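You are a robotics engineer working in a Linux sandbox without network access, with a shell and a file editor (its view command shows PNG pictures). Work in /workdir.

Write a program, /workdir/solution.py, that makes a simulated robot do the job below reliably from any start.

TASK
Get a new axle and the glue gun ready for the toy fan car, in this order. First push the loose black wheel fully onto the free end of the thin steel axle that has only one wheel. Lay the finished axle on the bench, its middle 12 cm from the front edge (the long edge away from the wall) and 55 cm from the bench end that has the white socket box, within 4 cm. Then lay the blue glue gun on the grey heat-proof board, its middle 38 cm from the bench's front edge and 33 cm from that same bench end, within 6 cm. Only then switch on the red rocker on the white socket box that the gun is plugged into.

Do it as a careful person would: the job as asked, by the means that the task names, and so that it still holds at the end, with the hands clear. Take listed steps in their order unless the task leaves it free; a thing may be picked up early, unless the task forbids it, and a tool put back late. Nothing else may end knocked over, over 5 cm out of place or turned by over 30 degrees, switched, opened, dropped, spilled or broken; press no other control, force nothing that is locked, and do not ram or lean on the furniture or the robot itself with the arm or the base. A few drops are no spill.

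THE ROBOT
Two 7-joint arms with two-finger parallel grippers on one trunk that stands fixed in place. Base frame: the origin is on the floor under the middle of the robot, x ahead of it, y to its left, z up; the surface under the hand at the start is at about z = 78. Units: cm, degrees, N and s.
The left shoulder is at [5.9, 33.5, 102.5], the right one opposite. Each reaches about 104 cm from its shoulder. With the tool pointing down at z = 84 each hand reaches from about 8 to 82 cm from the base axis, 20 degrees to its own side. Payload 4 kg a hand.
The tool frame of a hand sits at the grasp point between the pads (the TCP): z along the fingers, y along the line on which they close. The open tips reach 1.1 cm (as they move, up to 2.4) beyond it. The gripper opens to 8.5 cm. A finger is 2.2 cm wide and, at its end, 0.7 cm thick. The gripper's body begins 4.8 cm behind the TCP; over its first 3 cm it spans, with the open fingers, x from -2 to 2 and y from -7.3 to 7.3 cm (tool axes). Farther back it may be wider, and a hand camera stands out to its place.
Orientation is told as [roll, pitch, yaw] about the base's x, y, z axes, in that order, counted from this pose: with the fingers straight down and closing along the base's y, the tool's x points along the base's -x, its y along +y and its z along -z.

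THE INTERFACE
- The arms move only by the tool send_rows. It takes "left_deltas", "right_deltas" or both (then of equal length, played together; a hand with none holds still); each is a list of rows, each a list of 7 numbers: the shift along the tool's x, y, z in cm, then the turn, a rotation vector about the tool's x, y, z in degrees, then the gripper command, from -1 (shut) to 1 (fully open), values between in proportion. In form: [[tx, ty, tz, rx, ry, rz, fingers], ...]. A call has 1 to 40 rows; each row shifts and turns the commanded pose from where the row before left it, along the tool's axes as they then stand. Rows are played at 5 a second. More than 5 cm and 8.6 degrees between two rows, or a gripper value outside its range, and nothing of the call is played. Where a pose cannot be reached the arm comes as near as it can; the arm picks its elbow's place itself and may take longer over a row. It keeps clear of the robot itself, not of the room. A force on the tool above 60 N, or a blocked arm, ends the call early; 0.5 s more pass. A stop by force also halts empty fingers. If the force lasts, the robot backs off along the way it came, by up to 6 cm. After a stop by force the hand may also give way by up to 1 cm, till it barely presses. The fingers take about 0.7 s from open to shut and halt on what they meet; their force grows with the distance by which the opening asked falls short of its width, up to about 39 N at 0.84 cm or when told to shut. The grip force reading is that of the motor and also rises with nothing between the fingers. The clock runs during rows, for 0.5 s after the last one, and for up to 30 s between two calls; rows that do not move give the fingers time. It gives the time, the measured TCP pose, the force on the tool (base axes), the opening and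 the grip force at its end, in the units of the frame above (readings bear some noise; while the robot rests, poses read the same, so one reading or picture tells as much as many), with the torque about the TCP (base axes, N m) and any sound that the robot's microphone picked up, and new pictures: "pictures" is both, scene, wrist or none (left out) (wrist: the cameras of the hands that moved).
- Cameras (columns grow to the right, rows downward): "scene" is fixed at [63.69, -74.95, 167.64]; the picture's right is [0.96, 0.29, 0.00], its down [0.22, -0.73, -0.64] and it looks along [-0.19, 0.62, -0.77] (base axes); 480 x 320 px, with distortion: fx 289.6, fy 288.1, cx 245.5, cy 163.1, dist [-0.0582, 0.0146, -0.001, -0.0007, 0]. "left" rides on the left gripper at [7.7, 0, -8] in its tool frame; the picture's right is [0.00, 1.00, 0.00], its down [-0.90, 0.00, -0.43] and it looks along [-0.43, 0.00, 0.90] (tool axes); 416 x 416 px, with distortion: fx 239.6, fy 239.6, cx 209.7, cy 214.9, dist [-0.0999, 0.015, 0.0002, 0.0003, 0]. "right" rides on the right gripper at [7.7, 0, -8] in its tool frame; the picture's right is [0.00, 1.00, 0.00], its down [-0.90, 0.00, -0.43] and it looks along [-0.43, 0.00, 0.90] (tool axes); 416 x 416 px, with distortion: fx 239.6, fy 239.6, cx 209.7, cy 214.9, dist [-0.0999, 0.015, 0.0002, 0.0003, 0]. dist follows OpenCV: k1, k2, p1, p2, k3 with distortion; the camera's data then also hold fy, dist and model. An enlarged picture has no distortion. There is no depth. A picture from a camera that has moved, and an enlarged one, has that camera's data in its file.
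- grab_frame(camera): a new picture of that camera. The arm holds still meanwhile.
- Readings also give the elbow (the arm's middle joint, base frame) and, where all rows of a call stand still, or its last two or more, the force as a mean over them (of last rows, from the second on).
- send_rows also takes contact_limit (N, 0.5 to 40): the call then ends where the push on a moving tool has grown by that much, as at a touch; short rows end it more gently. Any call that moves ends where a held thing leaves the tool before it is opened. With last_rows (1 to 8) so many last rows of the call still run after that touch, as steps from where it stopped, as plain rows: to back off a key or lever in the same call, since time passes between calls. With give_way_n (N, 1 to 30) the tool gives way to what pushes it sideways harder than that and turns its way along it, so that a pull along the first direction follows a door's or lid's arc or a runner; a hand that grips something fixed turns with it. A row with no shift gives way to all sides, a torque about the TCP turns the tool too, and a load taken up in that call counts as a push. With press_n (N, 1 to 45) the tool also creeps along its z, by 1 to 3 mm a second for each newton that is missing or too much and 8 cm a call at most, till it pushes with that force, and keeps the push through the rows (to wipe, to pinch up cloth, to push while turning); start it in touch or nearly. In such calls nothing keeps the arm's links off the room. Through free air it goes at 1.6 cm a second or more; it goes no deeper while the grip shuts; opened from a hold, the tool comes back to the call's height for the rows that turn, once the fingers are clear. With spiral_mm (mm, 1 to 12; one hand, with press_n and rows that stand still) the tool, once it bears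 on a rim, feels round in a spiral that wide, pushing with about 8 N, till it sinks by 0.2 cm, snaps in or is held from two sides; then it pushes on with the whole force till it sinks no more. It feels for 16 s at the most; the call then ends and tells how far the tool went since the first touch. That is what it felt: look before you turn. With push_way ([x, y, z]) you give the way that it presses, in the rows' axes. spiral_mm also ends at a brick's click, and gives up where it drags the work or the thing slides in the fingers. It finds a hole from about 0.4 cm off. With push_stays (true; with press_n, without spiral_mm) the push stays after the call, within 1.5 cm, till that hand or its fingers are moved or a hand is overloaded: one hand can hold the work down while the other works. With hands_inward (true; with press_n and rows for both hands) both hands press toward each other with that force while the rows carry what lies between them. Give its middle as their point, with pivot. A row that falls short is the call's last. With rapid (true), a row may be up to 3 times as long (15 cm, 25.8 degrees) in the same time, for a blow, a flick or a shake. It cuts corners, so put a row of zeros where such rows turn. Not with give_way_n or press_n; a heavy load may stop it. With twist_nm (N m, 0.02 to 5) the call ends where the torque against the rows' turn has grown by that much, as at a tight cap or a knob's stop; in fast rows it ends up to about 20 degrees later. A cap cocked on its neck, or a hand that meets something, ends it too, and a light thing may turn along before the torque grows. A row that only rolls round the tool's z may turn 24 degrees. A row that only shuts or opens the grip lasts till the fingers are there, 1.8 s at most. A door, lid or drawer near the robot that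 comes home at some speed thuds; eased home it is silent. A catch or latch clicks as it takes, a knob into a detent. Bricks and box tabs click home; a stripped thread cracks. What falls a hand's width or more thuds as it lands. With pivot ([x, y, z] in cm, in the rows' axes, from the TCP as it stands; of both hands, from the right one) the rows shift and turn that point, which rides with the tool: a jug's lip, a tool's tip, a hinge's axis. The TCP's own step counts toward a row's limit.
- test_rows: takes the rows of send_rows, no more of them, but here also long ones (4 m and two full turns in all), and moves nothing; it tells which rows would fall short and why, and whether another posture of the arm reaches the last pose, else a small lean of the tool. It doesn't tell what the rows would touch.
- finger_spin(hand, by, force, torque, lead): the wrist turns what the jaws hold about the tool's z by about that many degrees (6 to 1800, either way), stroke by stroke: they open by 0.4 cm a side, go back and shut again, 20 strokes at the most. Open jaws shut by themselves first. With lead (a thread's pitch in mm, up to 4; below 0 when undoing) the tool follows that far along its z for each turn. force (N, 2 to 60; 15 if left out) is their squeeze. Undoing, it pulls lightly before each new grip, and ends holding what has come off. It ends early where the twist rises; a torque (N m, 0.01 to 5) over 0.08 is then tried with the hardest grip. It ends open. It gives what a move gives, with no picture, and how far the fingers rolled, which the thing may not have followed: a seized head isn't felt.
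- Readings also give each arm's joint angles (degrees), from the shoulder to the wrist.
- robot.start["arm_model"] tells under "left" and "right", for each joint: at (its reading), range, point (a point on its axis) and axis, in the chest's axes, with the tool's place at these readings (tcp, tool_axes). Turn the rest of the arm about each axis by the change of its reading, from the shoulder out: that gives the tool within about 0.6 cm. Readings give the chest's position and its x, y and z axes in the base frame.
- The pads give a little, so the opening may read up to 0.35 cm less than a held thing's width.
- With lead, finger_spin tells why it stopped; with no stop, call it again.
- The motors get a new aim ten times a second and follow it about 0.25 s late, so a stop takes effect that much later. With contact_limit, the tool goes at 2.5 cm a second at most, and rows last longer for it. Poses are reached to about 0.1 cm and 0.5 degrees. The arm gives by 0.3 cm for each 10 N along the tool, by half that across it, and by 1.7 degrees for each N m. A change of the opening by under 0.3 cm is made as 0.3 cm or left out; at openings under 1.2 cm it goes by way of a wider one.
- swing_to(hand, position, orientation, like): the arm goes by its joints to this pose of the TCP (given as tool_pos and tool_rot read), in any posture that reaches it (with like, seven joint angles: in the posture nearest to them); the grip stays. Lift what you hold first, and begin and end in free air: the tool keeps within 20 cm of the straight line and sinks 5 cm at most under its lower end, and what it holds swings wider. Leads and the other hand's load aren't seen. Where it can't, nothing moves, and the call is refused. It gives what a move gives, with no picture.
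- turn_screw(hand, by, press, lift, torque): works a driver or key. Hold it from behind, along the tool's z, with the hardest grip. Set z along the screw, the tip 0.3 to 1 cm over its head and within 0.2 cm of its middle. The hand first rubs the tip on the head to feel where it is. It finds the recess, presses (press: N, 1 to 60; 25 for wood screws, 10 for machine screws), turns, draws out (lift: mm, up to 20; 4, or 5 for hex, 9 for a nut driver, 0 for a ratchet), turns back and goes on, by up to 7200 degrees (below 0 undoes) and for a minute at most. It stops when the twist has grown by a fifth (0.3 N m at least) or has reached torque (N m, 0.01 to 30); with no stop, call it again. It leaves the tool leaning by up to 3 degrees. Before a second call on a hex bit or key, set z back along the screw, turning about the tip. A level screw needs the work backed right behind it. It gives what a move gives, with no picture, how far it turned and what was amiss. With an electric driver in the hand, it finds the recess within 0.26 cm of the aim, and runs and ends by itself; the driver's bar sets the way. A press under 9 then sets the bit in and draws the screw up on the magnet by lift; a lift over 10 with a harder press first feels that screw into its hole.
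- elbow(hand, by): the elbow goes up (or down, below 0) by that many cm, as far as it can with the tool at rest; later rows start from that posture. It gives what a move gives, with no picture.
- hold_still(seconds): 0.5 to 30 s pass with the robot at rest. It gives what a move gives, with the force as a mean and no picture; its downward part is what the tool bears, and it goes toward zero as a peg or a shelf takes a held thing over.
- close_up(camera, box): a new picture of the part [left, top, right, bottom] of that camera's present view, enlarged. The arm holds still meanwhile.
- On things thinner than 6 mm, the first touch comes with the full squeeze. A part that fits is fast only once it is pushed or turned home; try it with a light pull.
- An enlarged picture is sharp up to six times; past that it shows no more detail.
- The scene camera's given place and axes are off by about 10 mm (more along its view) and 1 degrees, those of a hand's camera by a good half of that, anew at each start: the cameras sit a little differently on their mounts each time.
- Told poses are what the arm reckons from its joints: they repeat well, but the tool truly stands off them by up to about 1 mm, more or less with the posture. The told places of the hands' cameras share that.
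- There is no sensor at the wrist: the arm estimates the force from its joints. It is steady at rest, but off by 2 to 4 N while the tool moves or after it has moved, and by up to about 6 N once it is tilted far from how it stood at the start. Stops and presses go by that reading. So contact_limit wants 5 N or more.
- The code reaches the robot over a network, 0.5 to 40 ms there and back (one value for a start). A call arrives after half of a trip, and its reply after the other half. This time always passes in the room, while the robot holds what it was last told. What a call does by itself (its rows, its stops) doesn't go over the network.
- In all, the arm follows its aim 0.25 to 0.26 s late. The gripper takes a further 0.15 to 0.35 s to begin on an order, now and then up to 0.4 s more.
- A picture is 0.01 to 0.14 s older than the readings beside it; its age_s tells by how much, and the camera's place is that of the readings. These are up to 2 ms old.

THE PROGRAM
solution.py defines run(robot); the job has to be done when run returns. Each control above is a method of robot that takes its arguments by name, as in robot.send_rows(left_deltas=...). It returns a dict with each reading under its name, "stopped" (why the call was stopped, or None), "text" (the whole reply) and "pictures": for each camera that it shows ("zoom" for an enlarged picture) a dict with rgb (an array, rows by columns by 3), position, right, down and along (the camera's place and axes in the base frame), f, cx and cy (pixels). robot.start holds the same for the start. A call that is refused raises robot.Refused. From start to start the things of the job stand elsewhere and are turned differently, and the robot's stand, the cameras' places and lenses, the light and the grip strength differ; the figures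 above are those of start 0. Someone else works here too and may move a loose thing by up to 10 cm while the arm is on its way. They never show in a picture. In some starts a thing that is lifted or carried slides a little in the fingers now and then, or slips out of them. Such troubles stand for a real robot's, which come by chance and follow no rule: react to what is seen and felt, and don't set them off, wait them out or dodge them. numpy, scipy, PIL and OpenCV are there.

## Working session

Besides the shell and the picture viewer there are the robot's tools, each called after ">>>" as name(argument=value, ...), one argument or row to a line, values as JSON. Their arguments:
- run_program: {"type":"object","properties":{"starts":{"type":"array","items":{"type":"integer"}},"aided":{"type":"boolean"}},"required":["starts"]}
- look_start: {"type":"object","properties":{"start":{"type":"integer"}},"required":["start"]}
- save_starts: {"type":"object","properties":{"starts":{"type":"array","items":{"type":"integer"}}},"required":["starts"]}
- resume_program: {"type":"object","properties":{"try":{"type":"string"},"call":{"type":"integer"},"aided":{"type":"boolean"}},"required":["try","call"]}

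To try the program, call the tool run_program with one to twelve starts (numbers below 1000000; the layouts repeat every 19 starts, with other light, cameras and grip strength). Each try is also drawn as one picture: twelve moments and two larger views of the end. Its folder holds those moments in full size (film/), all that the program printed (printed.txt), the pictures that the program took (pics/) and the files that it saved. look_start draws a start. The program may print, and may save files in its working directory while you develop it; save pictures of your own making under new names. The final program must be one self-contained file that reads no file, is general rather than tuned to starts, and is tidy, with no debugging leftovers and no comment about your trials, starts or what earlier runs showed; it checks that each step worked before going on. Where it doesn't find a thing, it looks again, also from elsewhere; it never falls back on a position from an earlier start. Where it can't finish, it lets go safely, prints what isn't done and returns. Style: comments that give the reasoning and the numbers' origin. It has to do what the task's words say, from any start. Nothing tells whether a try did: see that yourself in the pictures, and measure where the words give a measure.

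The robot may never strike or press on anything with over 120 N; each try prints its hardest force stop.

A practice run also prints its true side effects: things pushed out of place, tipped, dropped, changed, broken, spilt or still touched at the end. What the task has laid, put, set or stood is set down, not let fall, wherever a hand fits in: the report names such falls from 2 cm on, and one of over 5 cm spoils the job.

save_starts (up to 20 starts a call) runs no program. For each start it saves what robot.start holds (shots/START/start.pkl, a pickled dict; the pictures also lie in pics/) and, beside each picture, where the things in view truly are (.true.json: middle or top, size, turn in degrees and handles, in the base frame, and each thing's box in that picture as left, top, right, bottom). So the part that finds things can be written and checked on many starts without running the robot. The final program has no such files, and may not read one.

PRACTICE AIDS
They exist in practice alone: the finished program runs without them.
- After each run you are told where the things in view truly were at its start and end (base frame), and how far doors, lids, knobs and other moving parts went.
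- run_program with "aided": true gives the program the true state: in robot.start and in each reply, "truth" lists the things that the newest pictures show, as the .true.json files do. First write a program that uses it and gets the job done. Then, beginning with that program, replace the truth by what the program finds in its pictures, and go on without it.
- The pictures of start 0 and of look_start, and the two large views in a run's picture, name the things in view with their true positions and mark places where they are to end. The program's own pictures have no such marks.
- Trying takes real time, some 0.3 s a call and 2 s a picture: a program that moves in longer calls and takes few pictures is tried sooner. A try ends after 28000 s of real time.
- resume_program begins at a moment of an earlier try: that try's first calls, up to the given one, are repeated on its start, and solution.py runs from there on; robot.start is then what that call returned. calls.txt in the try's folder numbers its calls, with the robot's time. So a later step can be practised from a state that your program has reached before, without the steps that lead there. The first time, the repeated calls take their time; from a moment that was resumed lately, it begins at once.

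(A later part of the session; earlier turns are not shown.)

```bash
cd /workdir && cat dev/build.sh && cat dev/p0_head.py dev/p1_view.py dev/p2_arm.py
```

```text
#!/bin/bash
# build.sh [final]
cd /workdir
if [ "$1" = final ]; then cat dev/p[0-9]_*.py | grep -v '#DBG' > solution.py; else cat dev/p[0-9]_*.py dev/dbg.py > solution.py; fi
python3 -m py_compile solution.py && (python3 -m pyflakes solution.py 2>/dev/null; wc -l solution.py); rm -rf __pycache__
from itertools import combinations

import cv2
import numpy as np
from scipy import ndimage
from scipy.optimize import least_squares, minimize
from scipy.spatial.transform import Rotation

BENCH_Z = 78.0
UP = np.array([0.0, 0.0, 1.0])
FINGERS_DOWN = np.diag([-1.0, 1.0, -1.0])
NO_LEAN = np.zeros(3)
STILL = np.zeros(6)
WIDEST_GAP = 8.5


def unit(v):
    return v / np.linalg.norm(v, axis=-1, keepdims=True)


def turn(degrees):
    """The rotation matrix of a rotation vector."""
    return Rotation.from_rotvec(degrees, degrees=True).as_matrix()


def wrap(degrees):
    return (degrees + 180) % 360 - 180


def bearing(v):
    return np.degrees(np.arctan2(v[1], v[0]))


def way(degrees):
    """The level unit vector of a bearing."""
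    return turn(degrees * UP)[:, 0]


def swing_between(first, second):
    """The rotation vector of the shortest turn from one unit vector to another."""
    hinge = np.cross(first, second)
    size = np.linalg.norm(hinge)
    return hinge / max(size, 1e-9) * np.degrees(np.arctan2(size, first @ second))


def vertex(three):
    """Where the parabola through three neighbouring values peaks, counted from the middle one."""
    a, b, c = three
    return 0.5 * (a - c) / min(a - 2 * b + c, -1e-9)
WHEEL_RADIUS = 1.8
WHEEL_WIDTH = 1.0
GUN_Z = BENCH_Z + 1.6
GUN_OUTLINE = np.array([(-6.8, -3.6), (-5.8, -3.4), (-4.9, -2.3), (-5.4, 4.5), (-4.9, 5.6), (-3.6, 6.4), (-2.7, 5.9),
                        (-2.2, 4.8), (-2.7, 3.2), (-2.5, 0.0), (-1.6, -2.2), (0.1, -3.7), (2.5, -3.8), (3.8, -4.8),
                        (4.7, -4.9), (4.7, -6.7), (3.8, -6.7), (2.5, -7.3), (-3.6, -7.3), (-3.6, -5.4), (-5.3, -5.4),
                        (-5.3, -7.1), (-6.8, -7.0)])
ROCKER_Z = BENCH_Z + 3.6
PARK = np.array([34.0, 32.0, 108.0])
SHOULDER = np.array([5.9, 33.5, 102.5])
WRIST_TO_TCP = 31.0
WRIST_REACH = 72.3
READY_JOINTS = [-20, 15, -45, 92, 12, 84, 120]
FINGERTIP = 2.25
AXLE_LENGTH = 6.4
BESIDE_HOLE = np.array([0.0, -0.55, 0.0])
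HOLE_DEPTH = 0.5
AXLE_GOAL = 12, 55
GUN_GOAL = 38, 33
GUN_GRASP = np.array([-4.0, 2.0])
GUN_EXTREMES = np.array([(-13.0, -5.8), (7.0, -5.9), (5.8, -1.6), (-5.5, 7.5), (-6.8, -7.0)])
JOIN_PLACE = np.array([37.0, 2.0, 81.5])
JOIN_WAY = turn([-22, 0, 0]) @ (0, -1, 0)
class View:
    """One picture with its camera; `mount` corrects the told camera pose (in the camera's axes)."""

    def __init__(self, picture, mount=np.zeros(6)):
        self.picture = picture
        self.rgb = picture["rgb"]
        told = np.c_[picture["right"], picture["down"], picture["along"]]
        self.axes = told @ turn(mount[3:])
        self.place = np.array(picture["position"]) + told @ mount[:3]
        # cx and cy count from a pixel's corner, array indices from its middle.
        self.lens = np.array([[picture["f"], 0, picture["cx"] - 0.5],
                              [0, picture.get("fy", picture["f"]), picture["cy"] - 0.5], [0, 0, 1.0]])
        self.dist = np.array(picture.get("dist", np.zeros(5)), float)

    def pixel(self, points):
        """Pixels of base-frame points; far outside the picture for those behind or beside the lens."""
        p = (np.asarray(points, float) - self.place) @ self.axes
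        depth = np.maximum(p[..., 2], 1e-6)
        x, y = p[..., 0] / depth, p[..., 1] / depth
        k1, k2, p1, p2, k3 = self.dist
        r2 = np.minimum(x * x + y * y, 3.0)
        k = 1 + r2 * (k1 + r2 * (k2 + r2 * k3))
        xd = x * k + 2 * p1 * x * y + p2 * (r2 + 2 * x * x)
        yd = y * k + 2 * p2 * x * y + p1 * (r2 + 2 * y * y)
        return np.stack([xd, yd], -1) * self.lens.diagonal()[:2] + self.lens[:2, 2]

    def ray(self, pixels):
        pixels = np.asarray(pixels, float)
        flat = cv2.undistortPoints(pixels.reshape(-1, 1, 2), self.lens, self.dist).reshape(-1, 2)
        return unit(np.c_[flat, np.ones(len(flat))] @ self.axes.T).reshape(pixels.shape[:-1] + (3,))

    def on_plane(self, pixels, point, normal=UP):
        ray = self.ray(pixels)
        return self.place + ray * (((point - self.place) @ normal) / (ray @ normal))[..., None]

    def at_height(self, pixels, z):
        return self.on_plane(pixels, z * UP)

    def sample(self, image, points):
        """The image's values at a 2-D array of base-frame points (0 outside the picture)."""
        px = np.clip(self.pixel(points), -1e4, 1e4).astype(np.float32)
        return cv2.remap(image, px[..., 0], px[..., 1], cv2.INTER_LINEAR)

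    def free_part(self):
        """1 where a whole hand-camera picture shows the room and not the open gripper."""
        mask = np.ones(self.rgb.shape[:2], np.float32)
        mask[:2] = mask[:, :2] = mask[:, -2:] = 0
        if "dist" in self.picture:
            rows, columns = np.indices(mask.shape)
            down, aside = rows - self.lens[1, 2], np.abs(columns - self.lens[0, 2])
            mask[((down > 22) & (aside > 55)) | (down > 155)] = 0
        return mask


class Plan:
    """A flat grid of points, level unless axes are given, on which pictures are redrawn without perspective."""

    def __init__(self, middle, half, step, axes=np.eye(3)):
        half = np.broadcast_to(half, 2)
        self.step, self.axes = step, axes[:, :2]
        self.corner = np.asarray(middle, float) - self.axes @ half
        self.shape = tuple((2 * half / step).round().astype(int) + 1)
        self.points = self.point(np.moveaxis(np.indices(self.shape), 0, -1))

    def point(self, cell):
        return self.corner + self.step * np.asarray(cell) @ self.axes.T

    def draw(self, view):
        """(colours, mask of what the view shows)"""
        return (view.sample(view.rgb.astype(np.float32), self.points),
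                view.sample(view.free_part(), self.points) > 0.99)


def find_mount(pictures, middle):
    """How a hand camera really sits, from views of the same bench top with the hand turned.

    Redrawn from above, all views must show the wood grain in the same place. Patches are matched
    between them, and the mount is the shift and turn that brings the matches together.
    """
    plan = Plan((*middle, BENCH_Z), (20, 26), 0.1)
    mount, misfit = np.zeros(6), np.inf
    for reach in (28, 6):    # search radius in mm: twice the stated mounting error, then what is left
        views = [View(p, mount) for p in pictures]
        grains = []
        for view in views:
            colours, seen = plan.draw(view)
            grey = np.log(colours.mean(2) + 10)
            grains.append((cv2.GaussianBlur(grey, (0, 0), 1) - cv2.GaussianBlur(grey, (0, 0), 5), seen))
        matches = []
        for i, j in combinations(range(len(views)), 2):
            cells = match_patches(*grains[i], *grains[j], reach)
            if len(cells):
                matches.append((i, views[i].pixel(plan.point(cells[:, :2])),
                                j, views[j].pixel(plan.point(cells[:, 2:]))))
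        if sum(len(m[1]) for m in matches) < 30:
            return None

        def gaps(trial):
            v = [View(p, trial) for p in pictures]
            return np.concatenate([(v[i].at_height(a, BENCH_Z) - v[j].at_height(b, BENCH_Z))[:, :2]
                                   for i, a, j, b in matches]).ravel()

        for scale in (0.5, 0.1):    # wrong matches, and things that stand above the bench, count ever less
            mount = least_squares(lambda m: np.r_[gaps(m), 0.05 * m], mount, loss="cauchy", f_scale=scale).x
        misfit = np.median(np.abs(gaps(mount)))
    return mount if misfit < 0.15 else None


def match_patches(first, first_seen, second, second_seen, reach, half=20):
    """Rows of (cell in first, cell in second) for the 4 cm patches that both drawings show alike."""
    found = []
    wide = half + reach
    for r in range(wide, first.shape[0] - wide, half):
        for c in range(wide, first.shape[1] - wide, half):
            patch = np.s_[r - half:r + half + 1, c - half:c + half + 1]
            if not (first_seen[patch].all() and second_seen[patch].all()):
                continue
            score = cv2.matchTemplate(second[r - wide:r + wide + 1, c - wide:c + wide + 1], first[patch],
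                                      cv2.TM_CCOEFF_NORMED)
            i, j = np.unravel_index(score.argmax(), score.shape)
            if score[i, j] > 0.5 and 0 < i < 2 * reach and 0 < j < 2 * reach:
                found.append((r, c, r + i - reach + vertex(score[i - 1:i + 2, j]),
                              c + j - reach + vertex(score[i, j - 1:j + 2])))
    return np.array(found)




class Trouble(Exception):
    """A step that cannot be finished."""


def tool_axes(heading, lean=NO_LEAN):
    """The tool's axes after a turn about the vertical and then a lean (a level rotation vector)."""
    return turn(lean) @ turn(heading * UP) @ FINGERS_DOWN


def heading_and_lean(axes, near_heading):
    """The reverse of tool_axes."""
    lean = swing_between(-UP, axes[:, 2])
    level = turn(-lean) @ axes @ FINGERS_DOWN
    return near_heading + wrap(bearing(level[:, 0]) - near_heading), lean


class Arm:
    """One arm with its gripper and camera. Headings run on past 180, so that the wrist never winds up."""

    def __init__(self, robot, side, readings):
        self.robot, self.side, self.readings = robot, side, readings
        self.sign = 1 if side == "left" else -1
        self.grip, self.aimed_heading, self.mount = 1.0, 0.0, np.zeros(6)

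    def read(self, name):
        return np.array(self.readings[f"{self.side}_{name}"], float)

    @property
    def place(self):
        return self.read("tool_pos")

    @property
    def axes(self):
        return Rotation.from_euler("xyz", self.read("tool_rot"), degrees=True).as_matrix() @ FINGERS_DOWN

    @property
    def gap(self):
        return float(self.read("finger_gap"))

    @property
    def heading(self):
        return heading_and_lean(self.axes, self.aimed_heading)[0]

    @property
    def lean(self):
        return heading_and_lean(self.axes, self.aimed_heading)[1]

    def to_base(self, own):
        return self.place + self.axes @ own

    def to_own(self, point):
        return (point - self.place) @ self.axes

    def call(self, control, **arguments):
        """Runs a control of the robot; gives why it was stopped, or None."""
        reply = getattr(self.robot, control)(**arguments)
        self.readings.update(reply)
        return reply["stopped"]

    def play(self, steps, **options):
        """Plays rows of shift and turn in the tool's axes, with the present grip."""
        rows = [[*map(float, step), self.grip] for step in steps]
        for first in range(0, len(rows), 40):
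            stopped = self.call("send_rows", **{f"{self.side}_deltas": rows[first:first + 40]}, **options)
            self.aimed_heading = self.heading
            if stopped:
                return stopped
        return None

    def path(self, place, heading, lean, pace):
        """Steps along a straight line, `pace` cm at most in each."""
        start = np.r_[self.place, self.heading, self.lean]
        change = np.r_[place, heading, lean] - start
        rotation = abs(change[3]) + np.linalg.norm(change[4:])
        count = int(np.ceil(max(np.linalg.norm(change[:3]) / pace, rotation / min(4.0, 2 * pace), 1)))
        poses = [(p[:3], tool_axes(p[3], p[4:])) for p in start + np.outer(np.linspace(0, 1, count + 1), change)]
        return [np.r_[a.T @ (q - p), Rotation.from_matrix(a.T @ b).as_rotvec(degrees=True)]
                for (p, a), (q, b) in zip(poses, poses[1:])]

    def move(self, place, heading=None, lean=NO_LEAN, pace=4.0, **options):
        heading = self.heading if heading is None else heading
        return self.play(self.path(place, heading, lean, pace) + [STILL], **options)

    def shift(self, by, pace=4.0, **options):
        """Shifts the commanded pose by a base-frame vector; a push that the tool exerts is kept."""
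        count = int(np.ceil(max(np.linalg.norm(by) / pace, 1)))
        return self.play([np.r_[self.axes.T @ by / count, 0, 0, 0]] * count + [STILL], **options)

    def swing(self, place, heading, like):
        """Goes by the joints, which leaves the elbow in a known posture."""
        self.call("swing_to", hand=self.side, position=[float(v) for v in place],
                  orientation=[0.0, 0.0, float(wrap(heading))], like=like)
        self.aimed_heading = heading

    def set_gap(self, cm):
        self.grip = float(np.clip(2 * cm / WIDEST_GAP - 1, -1, 1))
        self.play([STILL] * 2)

    def park(self):
        self.move(PARK * (1, self.sign, 1), 60 * self.sign)

    def reaches(self, place, axes):
        return np.linalg.norm(place - WRIST_TO_TCP * axes[:, 2] - SHOULDER * (1, self.sign, 1)) < WRIST_REACH

    def look(self):
        return View(self.robot.grab_frame(camera=self.side)["pictures"][self.side], self.mount)

    def close_up(self, whole, point, radius):
        """An enlarged view of `radius` cm around a point of the view `whole`."""
        size = whole.rgb.shape[0]
        half = int(np.clip(radius * whole.lens[0, 0] / np.linalg.norm(point - whole.place), size / 12, size / 2))
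        column, row = np.clip(whole.pixel(point), half, size - half).astype(int).tolist()
        reply = self.robot.close_up(camera=self.side, box=[column - half, row - half, column + half, row + half])
        return View(reply["pictures"]["zoom"], self.mount)
```

```bash
cd /workdir && cat dev/p3_find.py
```

```text
# ---------------------------------------------------------------- finding things

class Bench:
    """The bench's front corner at the robot's left, and the ways to the wall and along the front edge."""

    def __init__(self, corner, angle):
        self.corner, self.inward, self.along = corner, way(angle), way(angle - 90)

    def point(self, from_front, from_end):
        return self.corner + from_front * self.inward + from_end * self.along

    def measure(self, points):
        """(distance from the front edge, distance from the end)"""
        return (points - self.corner) @ self.inward, (points - self.corner) @ self.along


def find_bench(view):
    """Two edges at a right angle, outside which the picture is much darker and greyer than the wood."""
    red, green = view.rgb[..., 0].astype(np.float32), view.rgb[..., 1].astype(np.float32)
    woodiness = np.log(np.maximum(3 * red - 2 * green, 10))
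    plan = Plan((35, 30, BENCH_Z), (30, 40), 0.2)
    middle = plan.points.mean((0, 1))
    best = None
    for angle in np.arange(-15, 15.1, 0.5):
        points = middle + (plan.points - middle) @ turn(angle * UP).T
        wood, seen = view.sample(woodiness, points), view.sample(view.free_part(), points) > 0.99
        # The step across 0.8 cm; capped, so that a long edge beats a short stark one.
        rise = np.clip(wood[4:] - wood[:-4], 0, 0.6) * (seen[4:] & seen[:-4])
        fall = np.clip(wood[:, :-4] - wood[:, 4:], 0, 0.6) * (seen[:, 4:] & seen[:, :-4])
        front = ndimage.gaussian_filter1d(rise[:, 50:200].mean(1), 1.5)
        row = front.argmax()
        end = ndimage.gaussian_filter1d(fall[row:row + 125].mean(0), 1.5)
        score = min(front.max(), end.max()), front.max() + end.max()
        if best is None or score[1] > best[0][1]:
            best = score, Bench(points[row + 2, end.argmax() + 2], angle)
    return best[1] if best[0][0] > 0.25 else None


def contrasts(rgb, wheel_pixels):
    """How much darker and how much greyer than its surroundings each pixel is, each up to 1."""
    colours = cv2.GaussianBlur(rgb.astype(np.float32), (0, 0), max(wheel_pixels / 100, 0.5))
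    red = colours[..., 0]
    warmth = (red - colours[..., 2]) / (colours.sum(2) + 10)

    def around(image):    # the median over two wheel widths, which a wheel cannot sway
        scale = 12 / wheel_pixels
        small = cv2.resize(image, None, fx=scale, fy=scale, interpolation=cv2.INTER_AREA)
        return cv2.resize(ndimage.median_filter(small, 27), image.shape[::-1])

    usual = around(warmth)
    return 1 - red / np.maximum(around(red), 1), np.clip((usual - warmth) / np.maximum(usual, 0.08), -1, 1)


def tyre_blobs(dark, grey, wheel_pixels):
    """The pixels (row, column) of each patch of tyre colour. Shadows are not grey, and glare is not dark."""
    mask = (dark + 0.5 * np.maximum(grey, 0) > 0.55).astype(np.uint8)
    brush = cv2.getStructuringElement(cv2.MORPH_ELLIPSE, (2 * max(int(wheel_pixels / 16), 1) + 1,) * 2)
    mask = cv2.morphologyEx(cv2.morphologyEx(mask, cv2.MORPH_CLOSE, brush), cv2.MORPH_OPEN, brush)
    labels, count = ndimage.label(mask)
    return [np.argwhere(labels == label) for label in range(1, count + 1)]


def dark_spots(view, bench):
    """Places on the bench with something black of about a wheel's size."""
    plan = Plan(bench.point(24, 50) + UP, (28, 50), 0.2)
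    colours, seen = plan.draw(view)
    from_front, from_end = bench.measure(plan.points)
    seen &= (from_front > 0.5) & (from_end > 0.5)
    if not seen.any():
        return []
    colours[~seen] = np.median(colours[seen], 0)
    size = 2 * WHEEL_RADIUS / plan.step
    spots = []
    for cells in tyre_blobs(*contrasts(colours, size), size):
        length = 2 * cv2.minEnclosingCircle(cells.astype(np.float32))[1] * plan.step
        # From above a wheel covers 3.6 cm2 standing and 10.2 cm2 lying; slanted views add to that.
        if 2.0 < len(cells) * plan.step ** 2 < 18 and 2.6 < length < 6.5:
            spots.append(plan.point(cells.mean(0)))
    return spots


def circle(centre, axis, radius, count=48):
    first = unit(np.cross(axis, np.eye(3)[np.abs(axis).argmin()]))
    angles = np.linspace(0, 2 * np.pi, count, endpoint=False)[:, None]
    return centre + radius * (np.cos(angles) * first + np.sin(angles) * np.cross(axis, first))


def tyre_points(centre, axis):
    """Both edges of the tread and both rounded shoulders."""
    return np.concatenate([circle(centre + side * out * axis, axis, radius) for side in (-1, 1)
                           for out, radius in ((0.36, WHEEL_RADIUS), (WHEEL_WIDTH / 2, 1.6))])


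class Wheel:
    """A wheel at rest. With an axle, `axis` points from the wheel along it."""

    def __init__(self, centre, axis, has_axle):
        self.centre, self.axis, self.has_axle = centre, axis, has_axle
        self.lying = axis[2] > 0.9


def fit_wheel(view, near):
    """The lying or standing wheel whose outline fits the black thing nearest to a place, or None."""
    per_cm = view.lens[0, 0] / ((near - view.place) @ view.axes[:, 2])
    size = 2 * WHEEL_RADIUS * per_cm
    dark, grey = contrasts(view.rgb, size)
    blobs = [b[:, ::-1] for b in tyre_blobs(dark, grey, size) if 1.5 < len(b) / per_cm ** 2 < 20]
    if not blobs:
        return None
    blob = min(blobs, key=lambda b: np.linalg.norm(b.mean(0) - view.pixel(near)))
    ways = circle(np.zeros(3), UP, 1, 36)[:, :2].T
    outline = (blob @ ways).max(0) + 0.5

    def pose(values):
        if len(values) == 2:
            return np.r_[values, BENCH_Z + WHEEL_WIDTH / 2], UP
        return np.r_[values[:2], BENCH_Z + WHEEL_RADIUS], way(values[2] * 30)

    def misses(values):
        return ((view.pixel(tyre_points(*pose(values))) @ ways).max(0) - outline) / per_cm

    guess = view.at_height(blob.mean(0), BENCH_Z + 1)[:2]
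    fit = min((least_squares(misses, start, loss="soft_l1", f_scale=0.05)
               for start in (guess, np.r_[guess, 0], np.r_[guess, 2], np.r_[guess, 4])), key=lambda f: f.cost)
    if np.abs(fit.fun).mean() > 0.1:
        return None
    centre, axis = pose(fit.x)
    axle = None if len(fit.x) == 2 else find_axle(view, dark, grey, centre, axis)
    return Wheel(centre, axis if axle is None else axle, axle is not None)


def find_axle(view, dark, grey, centre, axis):
    """The level way from a standing wheel along which a thin steel line runs, or None."""
    best, best_way = 0.2, None
    lengths = np.linspace(2.2, 5.6, 30)[:, None]
    for angle in bearing(axis) + np.add.outer([0, 180], np.arange(-15, 15.1, 0.5)).ravel():
        along, across = way(angle), way(angle + 90)
        strips = centre + lengths * along + np.array([-0.3, -0.04, 0.04, 0.3])[:, None, None] * across
        steel = view.sample(grey, strips) - view.sample(dark, strips)
        ridge = np.median(steel[1:3].mean(0) - steel[[0, 3]].max(0))
        if ridge > best:
            best, best_way = ridge, along
    return best_way


def find_hole(view, near, axes):
    """The pixel of the black hole in the hub, on a wheel face near a place (axes: z is the face's normal)."""
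    plan = Plan(near, 1.9, 0.015, axes)
    shade = np.log(plan.draw(view)[0].mean(2) + 6)
    core = cv2.GaussianBlur(shade, (0, 0), 0.045 / plan.step)
    # The hub's top surrounds the hole on all sides; a shadow or an edge has no such ring.
    ring = circle(np.zeros(3), UP, 0.18 / plan.step, 12)[:, :2]
    soft = cv2.GaussianBlur(shade, (0, 0), 0.03 / plan.step)
    around = np.sort([ndimage.shift(soft, step, order=1, mode="nearest") for step in ring], 0)
    score = around[:4].mean(0) - core
    row, column = np.unravel_index(score.argmax(), score.shape)
    if score[row, column] < 0.15:
        return None
    cells = np.moveaxis(np.indices(score.shape), 0, -1)
    blackness = np.clip((around[4, row, column] + core[row, column]) / 2 - soft, 0, None)
    blackness *= np.linalg.norm(cells - (row, column), axis=-1) < 0.16 / plan.step
    return view.pixel(plan.point(ndimage.center_of_mass(blackness)))


def find_held_wheel(view, near, axes):
    """The pixel of the middle of the wheel between the fingers, seen against the wood, or None."""
    sight = unit(near - view.place)
    plan = Plan(near, (3.6, 0.5), 0.02, np.c_[np.cross(axes[:, 1], sight), axes[:, 1], sight])
    colours = plan.draw(view)[0]
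    # Medians across the strip pass over the axle. Both ends of the strip show wood.
    red, warmth = np.median(colours[..., 0], 1), np.median(colours[..., 0] - colours[..., 2], 1)
    wood = np.r_[:25, -25:0]
    tyre = red / np.median(red[wood]) + warmth / max(np.median(warmth[wood]), 10) < 1.1
    labels, count = ndimage.label(ndimage.binary_closing(tyre, np.ones(15)))
    rows = max((np.flatnonzero(labels == label) for label in range(1, count + 1)), key=len, default=[])
    if not 2.0 < len(rows) * plan.step < 4.4:
        return None
    return view.pixel(plan.point((rows.mean(), (plan.shape[1] - 1) / 2)))


def find_tip(view, near, along):
    """The pixel of the middle of the axle's end, seen bright in front of the black wheel."""
    sight = unit(near - view.place)
    across = unit(np.cross(sight, along))
    plan = Plan(near, (2.2, 1.2), 0.01, np.c_[np.cross(across, sight), across, sight])
    bright = np.sqrt(plan.draw(view)[0].mean(2))

    def patch(down, aside, length, width):    # the mean of a box, whose middle lies that far from each cell (in 0.1 mm)
        return np.roll(cv2.blur(bright, (width, length)), (-down, -aside), (0, 1))

    bar = np.minimum(patch(-20, 0, 30, 14), patch(-55, 0, 40, 14))
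    score = bar - np.maximum.reduce([patch(-25, -22, 50, 12), patch(-25, 22, 50, 12), patch(18, 0, 20, 30)])
    score[:80] = score[-40:] = score[:, :30] = score[:, -30:] = 0
    row, column = np.unravel_index(score.argmax(), score.shape)
    if score[row, column] < 1.0:
        return None
    crosswise = bright[row - 35:row - 8, column - 25:column + 26].mean(0)
    lit = np.flatnonzero(crosswise > 0.65 * np.median(crosswise[np.r_[:8, -8:0]]) + 0.35 * crosswise.max())
    column += (lit[0] + lit[-1]) / 2 - 25
    lengthwise = bright[row - 25:row + 30, round(column) - 4:round(column) + 5].mean(1)
    row += np.argmin(ndimage.gaussian_filter1d(lengthwise, 2, order=1)) - 25
    # Seen from behind, the outline ends with the far edge of the 2 mm end face.
    return view.pixel(plan.point((row - 0.1 * (sight @ along) / plan.step, column)))


class Gun:
    """The glue gun on its side: x towards the nozzle, y along the handle, from the middle of its extent."""

    def __init__(self, middle, angle, side):
        self.middle, self.angle, self.side = middle, angle, side
        self.axes = np.c_[way(angle), side * way(angle + 90)]

    def point(self, own):
        return self.middle + np.asarray(own) @ self.axes.T


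def gun_probes(distance):
    """Points of the gun's plane that lie a distance inside, and as far outside, its blue outline."""
    step = 0.1
    body = cv2.fillPoly(np.zeros((200, 200), np.uint8), [(GUN_OUTLINE / step + 100).round().astype(np.int32)], 1)
    inward = ndimage.distance_transform_edt(body) - ndimage.distance_transform_edt(1 - body)
    return [(np.argwhere(np.abs(inward * step - d) < step / 2)[::2, ::-1] - 100) * step for d in (distance, -distance)]


def find_gun(view, near, reach):
    """The gun within `reach` cm of a place: blue inside its outline, not blue outside. Else None."""
    colours = view.rgb.astype(np.float32)
    # Wood is about -0.15 in this measure, the board 0, the gun 0.15 (in glare) to 0.35.
    blue = np.clip(((colours[..., 2] - colours[..., 0]) / (colours.sum(2) + 10) - 0.04) / 0.08, 0, 1)
    plan = Plan((*near[:2], GUN_Z), reach + 10, 0.4)
    drawn = view.sample(blue * view.free_part(), plan.points)
    inside, outside = gun_probes(0.6)
    best = 0, None
    for side in (1, -1):
        for angle in range(0, 360, 6):
            pattern = np.zeros((53, 53), np.float32)
            for probes, weight in ((inside, 1), (outside, -1)):
                cells = (Gun(np.zeros(3), angle, side).point(probes)[:, :2] / plan.step).round().astype(int) + 26
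                np.add.at(pattern, tuple(cells.T), weight / len(probes))
            score = cv2.matchTemplate(drawn, pattern, cv2.TM_CCORR)
            if score.max() > best[0]:
                middle = plan.point(np.add(np.unravel_index(score.argmax(), score.shape), 26))
                best = score.max(), Gun(middle, angle, side)
    if best[0] < 0.6:
        return None
    rough = best[1]
    plan = Plan(rough.middle, 12, 0.1)
    drawn = cv2.GaussianBlur(view.sample(blue, plan.points), (0, 0), 2)
    inside, outside = gun_probes(0.3)

    def posed(values):
        return Gun(rough.middle + (*values[:2], 0), rough.angle + 10 * values[2], rough.side)

    def misfit(values):
        cells = [(posed(values).point(probes) - plan.corner)[:, :2].T / plan.step for probes in (outside, inside)]
        return np.subtract(*[ndimage.map_coordinates(drawn, c, order=1).mean() for c in cells])

    start = np.r_[np.zeros((1, 3)), 0.3 * np.eye(3)]
    return posed(minimize(misfit, start[0], method="Nelder-Mead", options={"initial_simplex": start, "xatol": 0.01}).x)


def find_rocker(view, near, reach, step):
    """(middle, level way to the raised half) of a red 3 x 2 cm oblong on white, or None."""
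    plan = Plan((*near[:2], ROCKER_Z), reach, step)
    colours, seen = plan.draw(view)
    redness = (colours[..., 0] - colours[..., 1]) / (colours.sum(2) + 10)    # wood 0.1, the rocker 0.3 to 0.5
    labels, count = ndimage.label(ndimage.binary_opening((redness > 0.15) & seen, np.ones((3, 3))))
    for label in range(1, count + 1):
        blob = labels == label
        cells = np.argwhere(blob)
        centre, sides, angle = cv2.minAreaRect(cells.astype(np.float32))
        if not (1.5 < min(sides) * step < 3.2 and 2.4 < max(sides) * step < 4.4):
            continue
        away = ndimage.distance_transform_edt(~blob) * step
        ring = (away > 0.6) & (away < 1.2)
        if np.percentile(redness[ring], 80) > 0.07 or np.median(colours[ring, 1]) < 1.6 * np.median(colours[blob, 1]):
            continue
        lengthwise = way(angle if sides[0] > sides[1] else angle + 90)
        # Seen at a slant from the side, the raised half shows more of its flank and so looks wider.
        offsets = (cells - centre) @ lengthwise[:2] / max(sides)
        ends = [np.sum((offsets * sign > 0.15) & (offsets * sign < 0.42)) for sign in (1, -1)]
        return plan.point(centre), lengthwise * np.sign(ends[0] - ends[1] + 0.5)
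    return None
```

```bash
cd /workdir && cat dev/p4_join.py dev/dbg.py
```

```text
# ---------------------------------------------------------------- pushing the wheel on

class Lost(Exception):
    """A held thing has left the fingers."""


def holds_wheel(arm):
    return 3.2 < arm.gap < 3.9


class Joint:
    """The axle in the holder's fingers and the loose wheel in the pusher's, face to face.

    All is measured in the holder's camera, so its mounting error drops out, and is then kept in each
    hand's own axes, so that the arms' readings tell at any time where the tip stands to the hole.
    """

    def __init__(self, holder, pusher):
        self.holder, self.pusher = holder, pusher
        self.centre = np.array([0, 0, 1.3])
        self.tip = self.centre - (AXLE_LENGTH, 0, 0)
        self.hole = np.array([0, 0, FINGERTIP + 0.2])
        self.normal = UP
        self.rest = np.zeros(3)

    def check_hands(self):
        if not (holds_wheel(self.holder) and holds_wheel(self.pusher)):
            raise Lost

    def offset(self):
        """The tip from the hole in the pusher's axes: x and y across the face, z the gap (below 0 inside)."""
        return self.pusher.to_own(self.holder.to_base(self.tip)) - self.hole

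    def forces(self):
        return (self.holder.read("force") - self.pusher.read("force")) / 2

    def push(self):
        """The force between the parts. Each arm's estimate has its own offset; the mean of both is steadier."""
        return (self.forces() - self.rest) @ self.pusher.axes[:, 2]

    def step(self, by, pace=0.1):
        count = int(np.ceil(max(np.linalg.norm(by) / pace, 1)))
        self.pusher.play([np.r_[np.divide(by, count), 0, 0, 0]] * count + [STILL] * 2)
        self.check_hands()
        log('   step', np.array(by), 'off', self.offset(), 'push', round(self.push(), 1), (self.forces() - self.rest) @ self.pusher.axes)  #DBG

    def bring(self, wanted, within):
        """The joints stick by up to 1 mm, so what the readings show to be missing is added again."""
        for _ in range(5):
            missing = self.offset() - wanted
            if np.linalg.norm(missing[:2]) < within and abs(missing[2]) < 0.1:
                return
            self.step(missing, pace=0.5)

    def face_each_other(self, gap):
        """Turns the axle into JOIN_WAY and sets the wheel square before its tip."""
        axes = tool_axes(270)
        axes = turn(swing_between(axes @ unit(self.tip - self.centre), JOIN_WAY)) @ axes
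        self.holder.move(JOIN_PLACE - axes @ self.centre, *heading_and_lean(axes, 270), pace=3)
        self.square_up(gap)

    def square_up(self, gap):
        along = self.holder.axes @ unit(self.tip - self.centre)
        axes = tool_axes(-90, swing_between(-UP, -JOIN_WAY))
        axes = turn(swing_between(axes @ self.normal, -along)) @ axes
        place = self.holder.to_base(self.tip) + gap * along - axes @ self.hole
        self.pusher.move(place, *heading_and_lean(axes, -90), pace=3)
        self.check_hands()

    def sight_hole(self, whole):
        """Updates where the hole lies on the wheel's face; gives the close view, or None if it is not seen."""
        near = self.pusher.to_base(self.hole)
        view = self.holder.close_up(whole, near, 2.6)
        pixel = find_hole(view, near, self.pusher.axes)
        if pixel is None:
            return None
        self.hole = self.pusher.to_own(view.on_plane(pixel, near, self.pusher.axes @ self.normal))
        return view

    def touch(self, across, deepest):
        """Creeps on, keeping the offset across the face, till the parts bear on each other with about 3 N."""
        self.rest = self.forces()
        while self.offset()[2] > deepest:
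            if self.push() > 2.5:
                return True
            self.step(np.r_[0.3 * (self.offset() - across)[:2] * (self.push() < 1.5), 0.12])
        return False

    def measure(self):
        """Finds the tip, the hole and the axle's way. False if a picture or the touch does not make sense."""
        holder = self.holder
        whole = holder.look()
        eye = holder.to_own(whole.place)
        view = holder.close_up(whole, holder.to_base(self.centre), 4.2)
        pixel = find_held_wheel(view, holder.to_base(self.centre), holder.axes)
        if pixel is None:
            log('held wheel unseen')  #DBG
            return False
        centre_ray = view.ray(pixel) @ holder.axes
        slid = cut(eye, centre_ray, self.centre, UP) - self.centre
        self.centre, self.tip = self.centre + slid, self.tip + slid

        # With the wheel 2.5 cm behind the tip as the camera sees it, the bright steel shows against black.
        behind = 2.5 * unit(self.tip - eye) @ holder.axes.T @ self.pusher.axes
        self.square_up(3)
        self.bring(BESIDE_HOLE - behind, 0.2)
        view = self.sight_hole(holder.look())
        pixel = view and find_tip(view, holder.to_base(self.tip), holder.axes @ unit(self.tip - self.centre))
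        if pixel is None:
            log('unseen', view)  #DBG
            return False
        tip_ray = view.ray(pixel) @ holder.axes
        self.tip = cut(eye, tip_ray, self.tip, (1, 0, 0))
        log('seen: hole', self.hole, 'tip', self.tip, 'centre', self.centre)  #DBG

        # One camera gives no depth, but a tip that touches the face lies in one plane with the hole.
        self.bring(BESIDE_HOLE + 1.2 * UP, 0.1)
        if not self.touch(BESIDE_HOLE, -2.0) or not self.sight_hole(holder.look()):
            return False
        self.tip = cut(eye, tip_ray, holder.to_own(self.pusher.to_base(self.hole)),
                       holder.axes.T @ self.pusher.axes @ self.normal)
        # The held wheel's middle lies on its ray, an axle's length from the tip.
        along = (self.tip - eye) @ centre_ray
        beside = np.linalg.norm(self.tip - eye - along * centre_ray)
        self.centre = eye + centre_ray * (along - np.sqrt(max(AXLE_LENGTH ** 2 - beside ** 2, 0)))
        log('touched: hole', self.hole, 'tip', self.tip, 'off', self.offset(), 'centre', self.centre, 'way', unit(self.tip - self.centre))  #DBG
        on_face = np.linalg.norm(self.offset()) < 1.6
        self.step((0, 0, -0.9), pace=0.3)
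        return on_face

    def thread(self):
        """Gets the tip into the hole's mouth.

        The play is under 0.2 mm, less than the arms can aim, so the hub is rubbed over the tip in a fine
        spiral with about 3 N; more would drag the parts round in the fingers.
        """
        self.square_up(0.8)
        self.bring((0, 0, 0.2), 0.04)
        if not self.touch(np.zeros(3), -0.2):
            return True
        start, at = self.offset(), np.zeros(2)
        angles = np.radians(np.arange(0, 360 * 12, 30))
        spiral = (0.02 + 0.018 * angles / (2 * np.pi))[:, None] * np.c_[np.cos(angles), np.sin(angles)]
        for turn_of_it in np.split(spiral, 12):
            if self.offset()[2] < -0.13:
                break
            self.pusher.play([np.r_[s, 0, 0, 0, 0] for s in np.diff(np.vstack([at, turn_of_it]), axis=0)])
            at = turn_of_it[-1]
            self.check_hands()
            log('   rub', at, self.offset(), round(self.push(), 1))  #DBG
        # Takes the spiral's sideways pull off again.
        self.step(np.r_[(start - self.offset())[:2] - at, 0])
        return self.offset()[2] < -0.13 and np.linalg.norm(self.offset()[:2]) < 0.25

    def ease(self, force):
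        """Goes on or back till the push is `force`; the two arms together give about 0.9 mm per newton."""
        for _ in range(14):
            missing = force - self.push()
            if abs(missing) < 1.2 or not -0.8 < self.offset()[2] < -0.1:
                return
            self.step((0, 0, np.clip(0.08 * missing, -0.6, 0.4)))

    def press_home(self):
        """A firm push, then a light pull, which only a wheel that is home withstands."""
        self.ease(27)
        self.ease(-5)
        fast = self.offset()[2] < 0.09 - HOLE_DEPTH
        self.ease(0)
        return fast


def cut(start, direction, point, normal):
    """Where a ray meets a plane."""
    return start + direction * ((point - start) @ normal) / (direction @ normal)


import pickle
DATA, LOG = [], []
np.set_printoptions(precision=2, suppress=True, linewidth=200, legacy='1.25')
def log(*a):
    s = ' '.join(str(x) for x in a).replace('array', ''); LOG.append(f"{RD[0]['time'] if RD else 0:6.1f} {s}")
RD = []
def truths(left, right):
    if 'truth' not in left.robot.start: return
    for t in left.robot.grab_frame(camera='left').get('truth', []):
        if t['name'].startswith('big'):
            a = left if 'set' in t['name'] else right
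            log('  TRUE', t['name'], a.to_own(np.array(t['centre'])), 'yaw', t['yaw'], 'tilt', t['tilt'], 'hand lean', a.lean, a.read('joint angles').round())
def _keeping(f, kind):
    def g(self, *a, **k):
        v = f(self, *a, **k); DATA.append(dict(v.picture, tag=self.side[0] + kind, mount=self.mount, read={k: x for k, x in self.readings.items() if k.startswith(('left', 'right', 'time'))})); log('pic', len(DATA) - 1, DATA[-1]['tag']); return v
    return g
Arm.look = _keeping(Arm.look, ''); Arm.close_up = _keeping(Arm.close_up, 'z')
_call = Arm.call
def _c(self, control, **k):
    if not RD: RD.append(self.readings)
    s = _call(self, control, **k)
    extra = [l for l in self.readings['text'].split('\n') if l.startswith(('heard', 'stopped', 'row', 'short', 'note')) or 'short' in l]
    if extra: log('   !', self.side, extra)
    return s
Arm.call = _c
_run = run
def run(robot):
    try: _run(robot)
    finally:
        pickle.dump(DATA, open('data.pkl', 'wb')); open('log.txt', 'w').write('\n'.join(LOG) + '\n')
```

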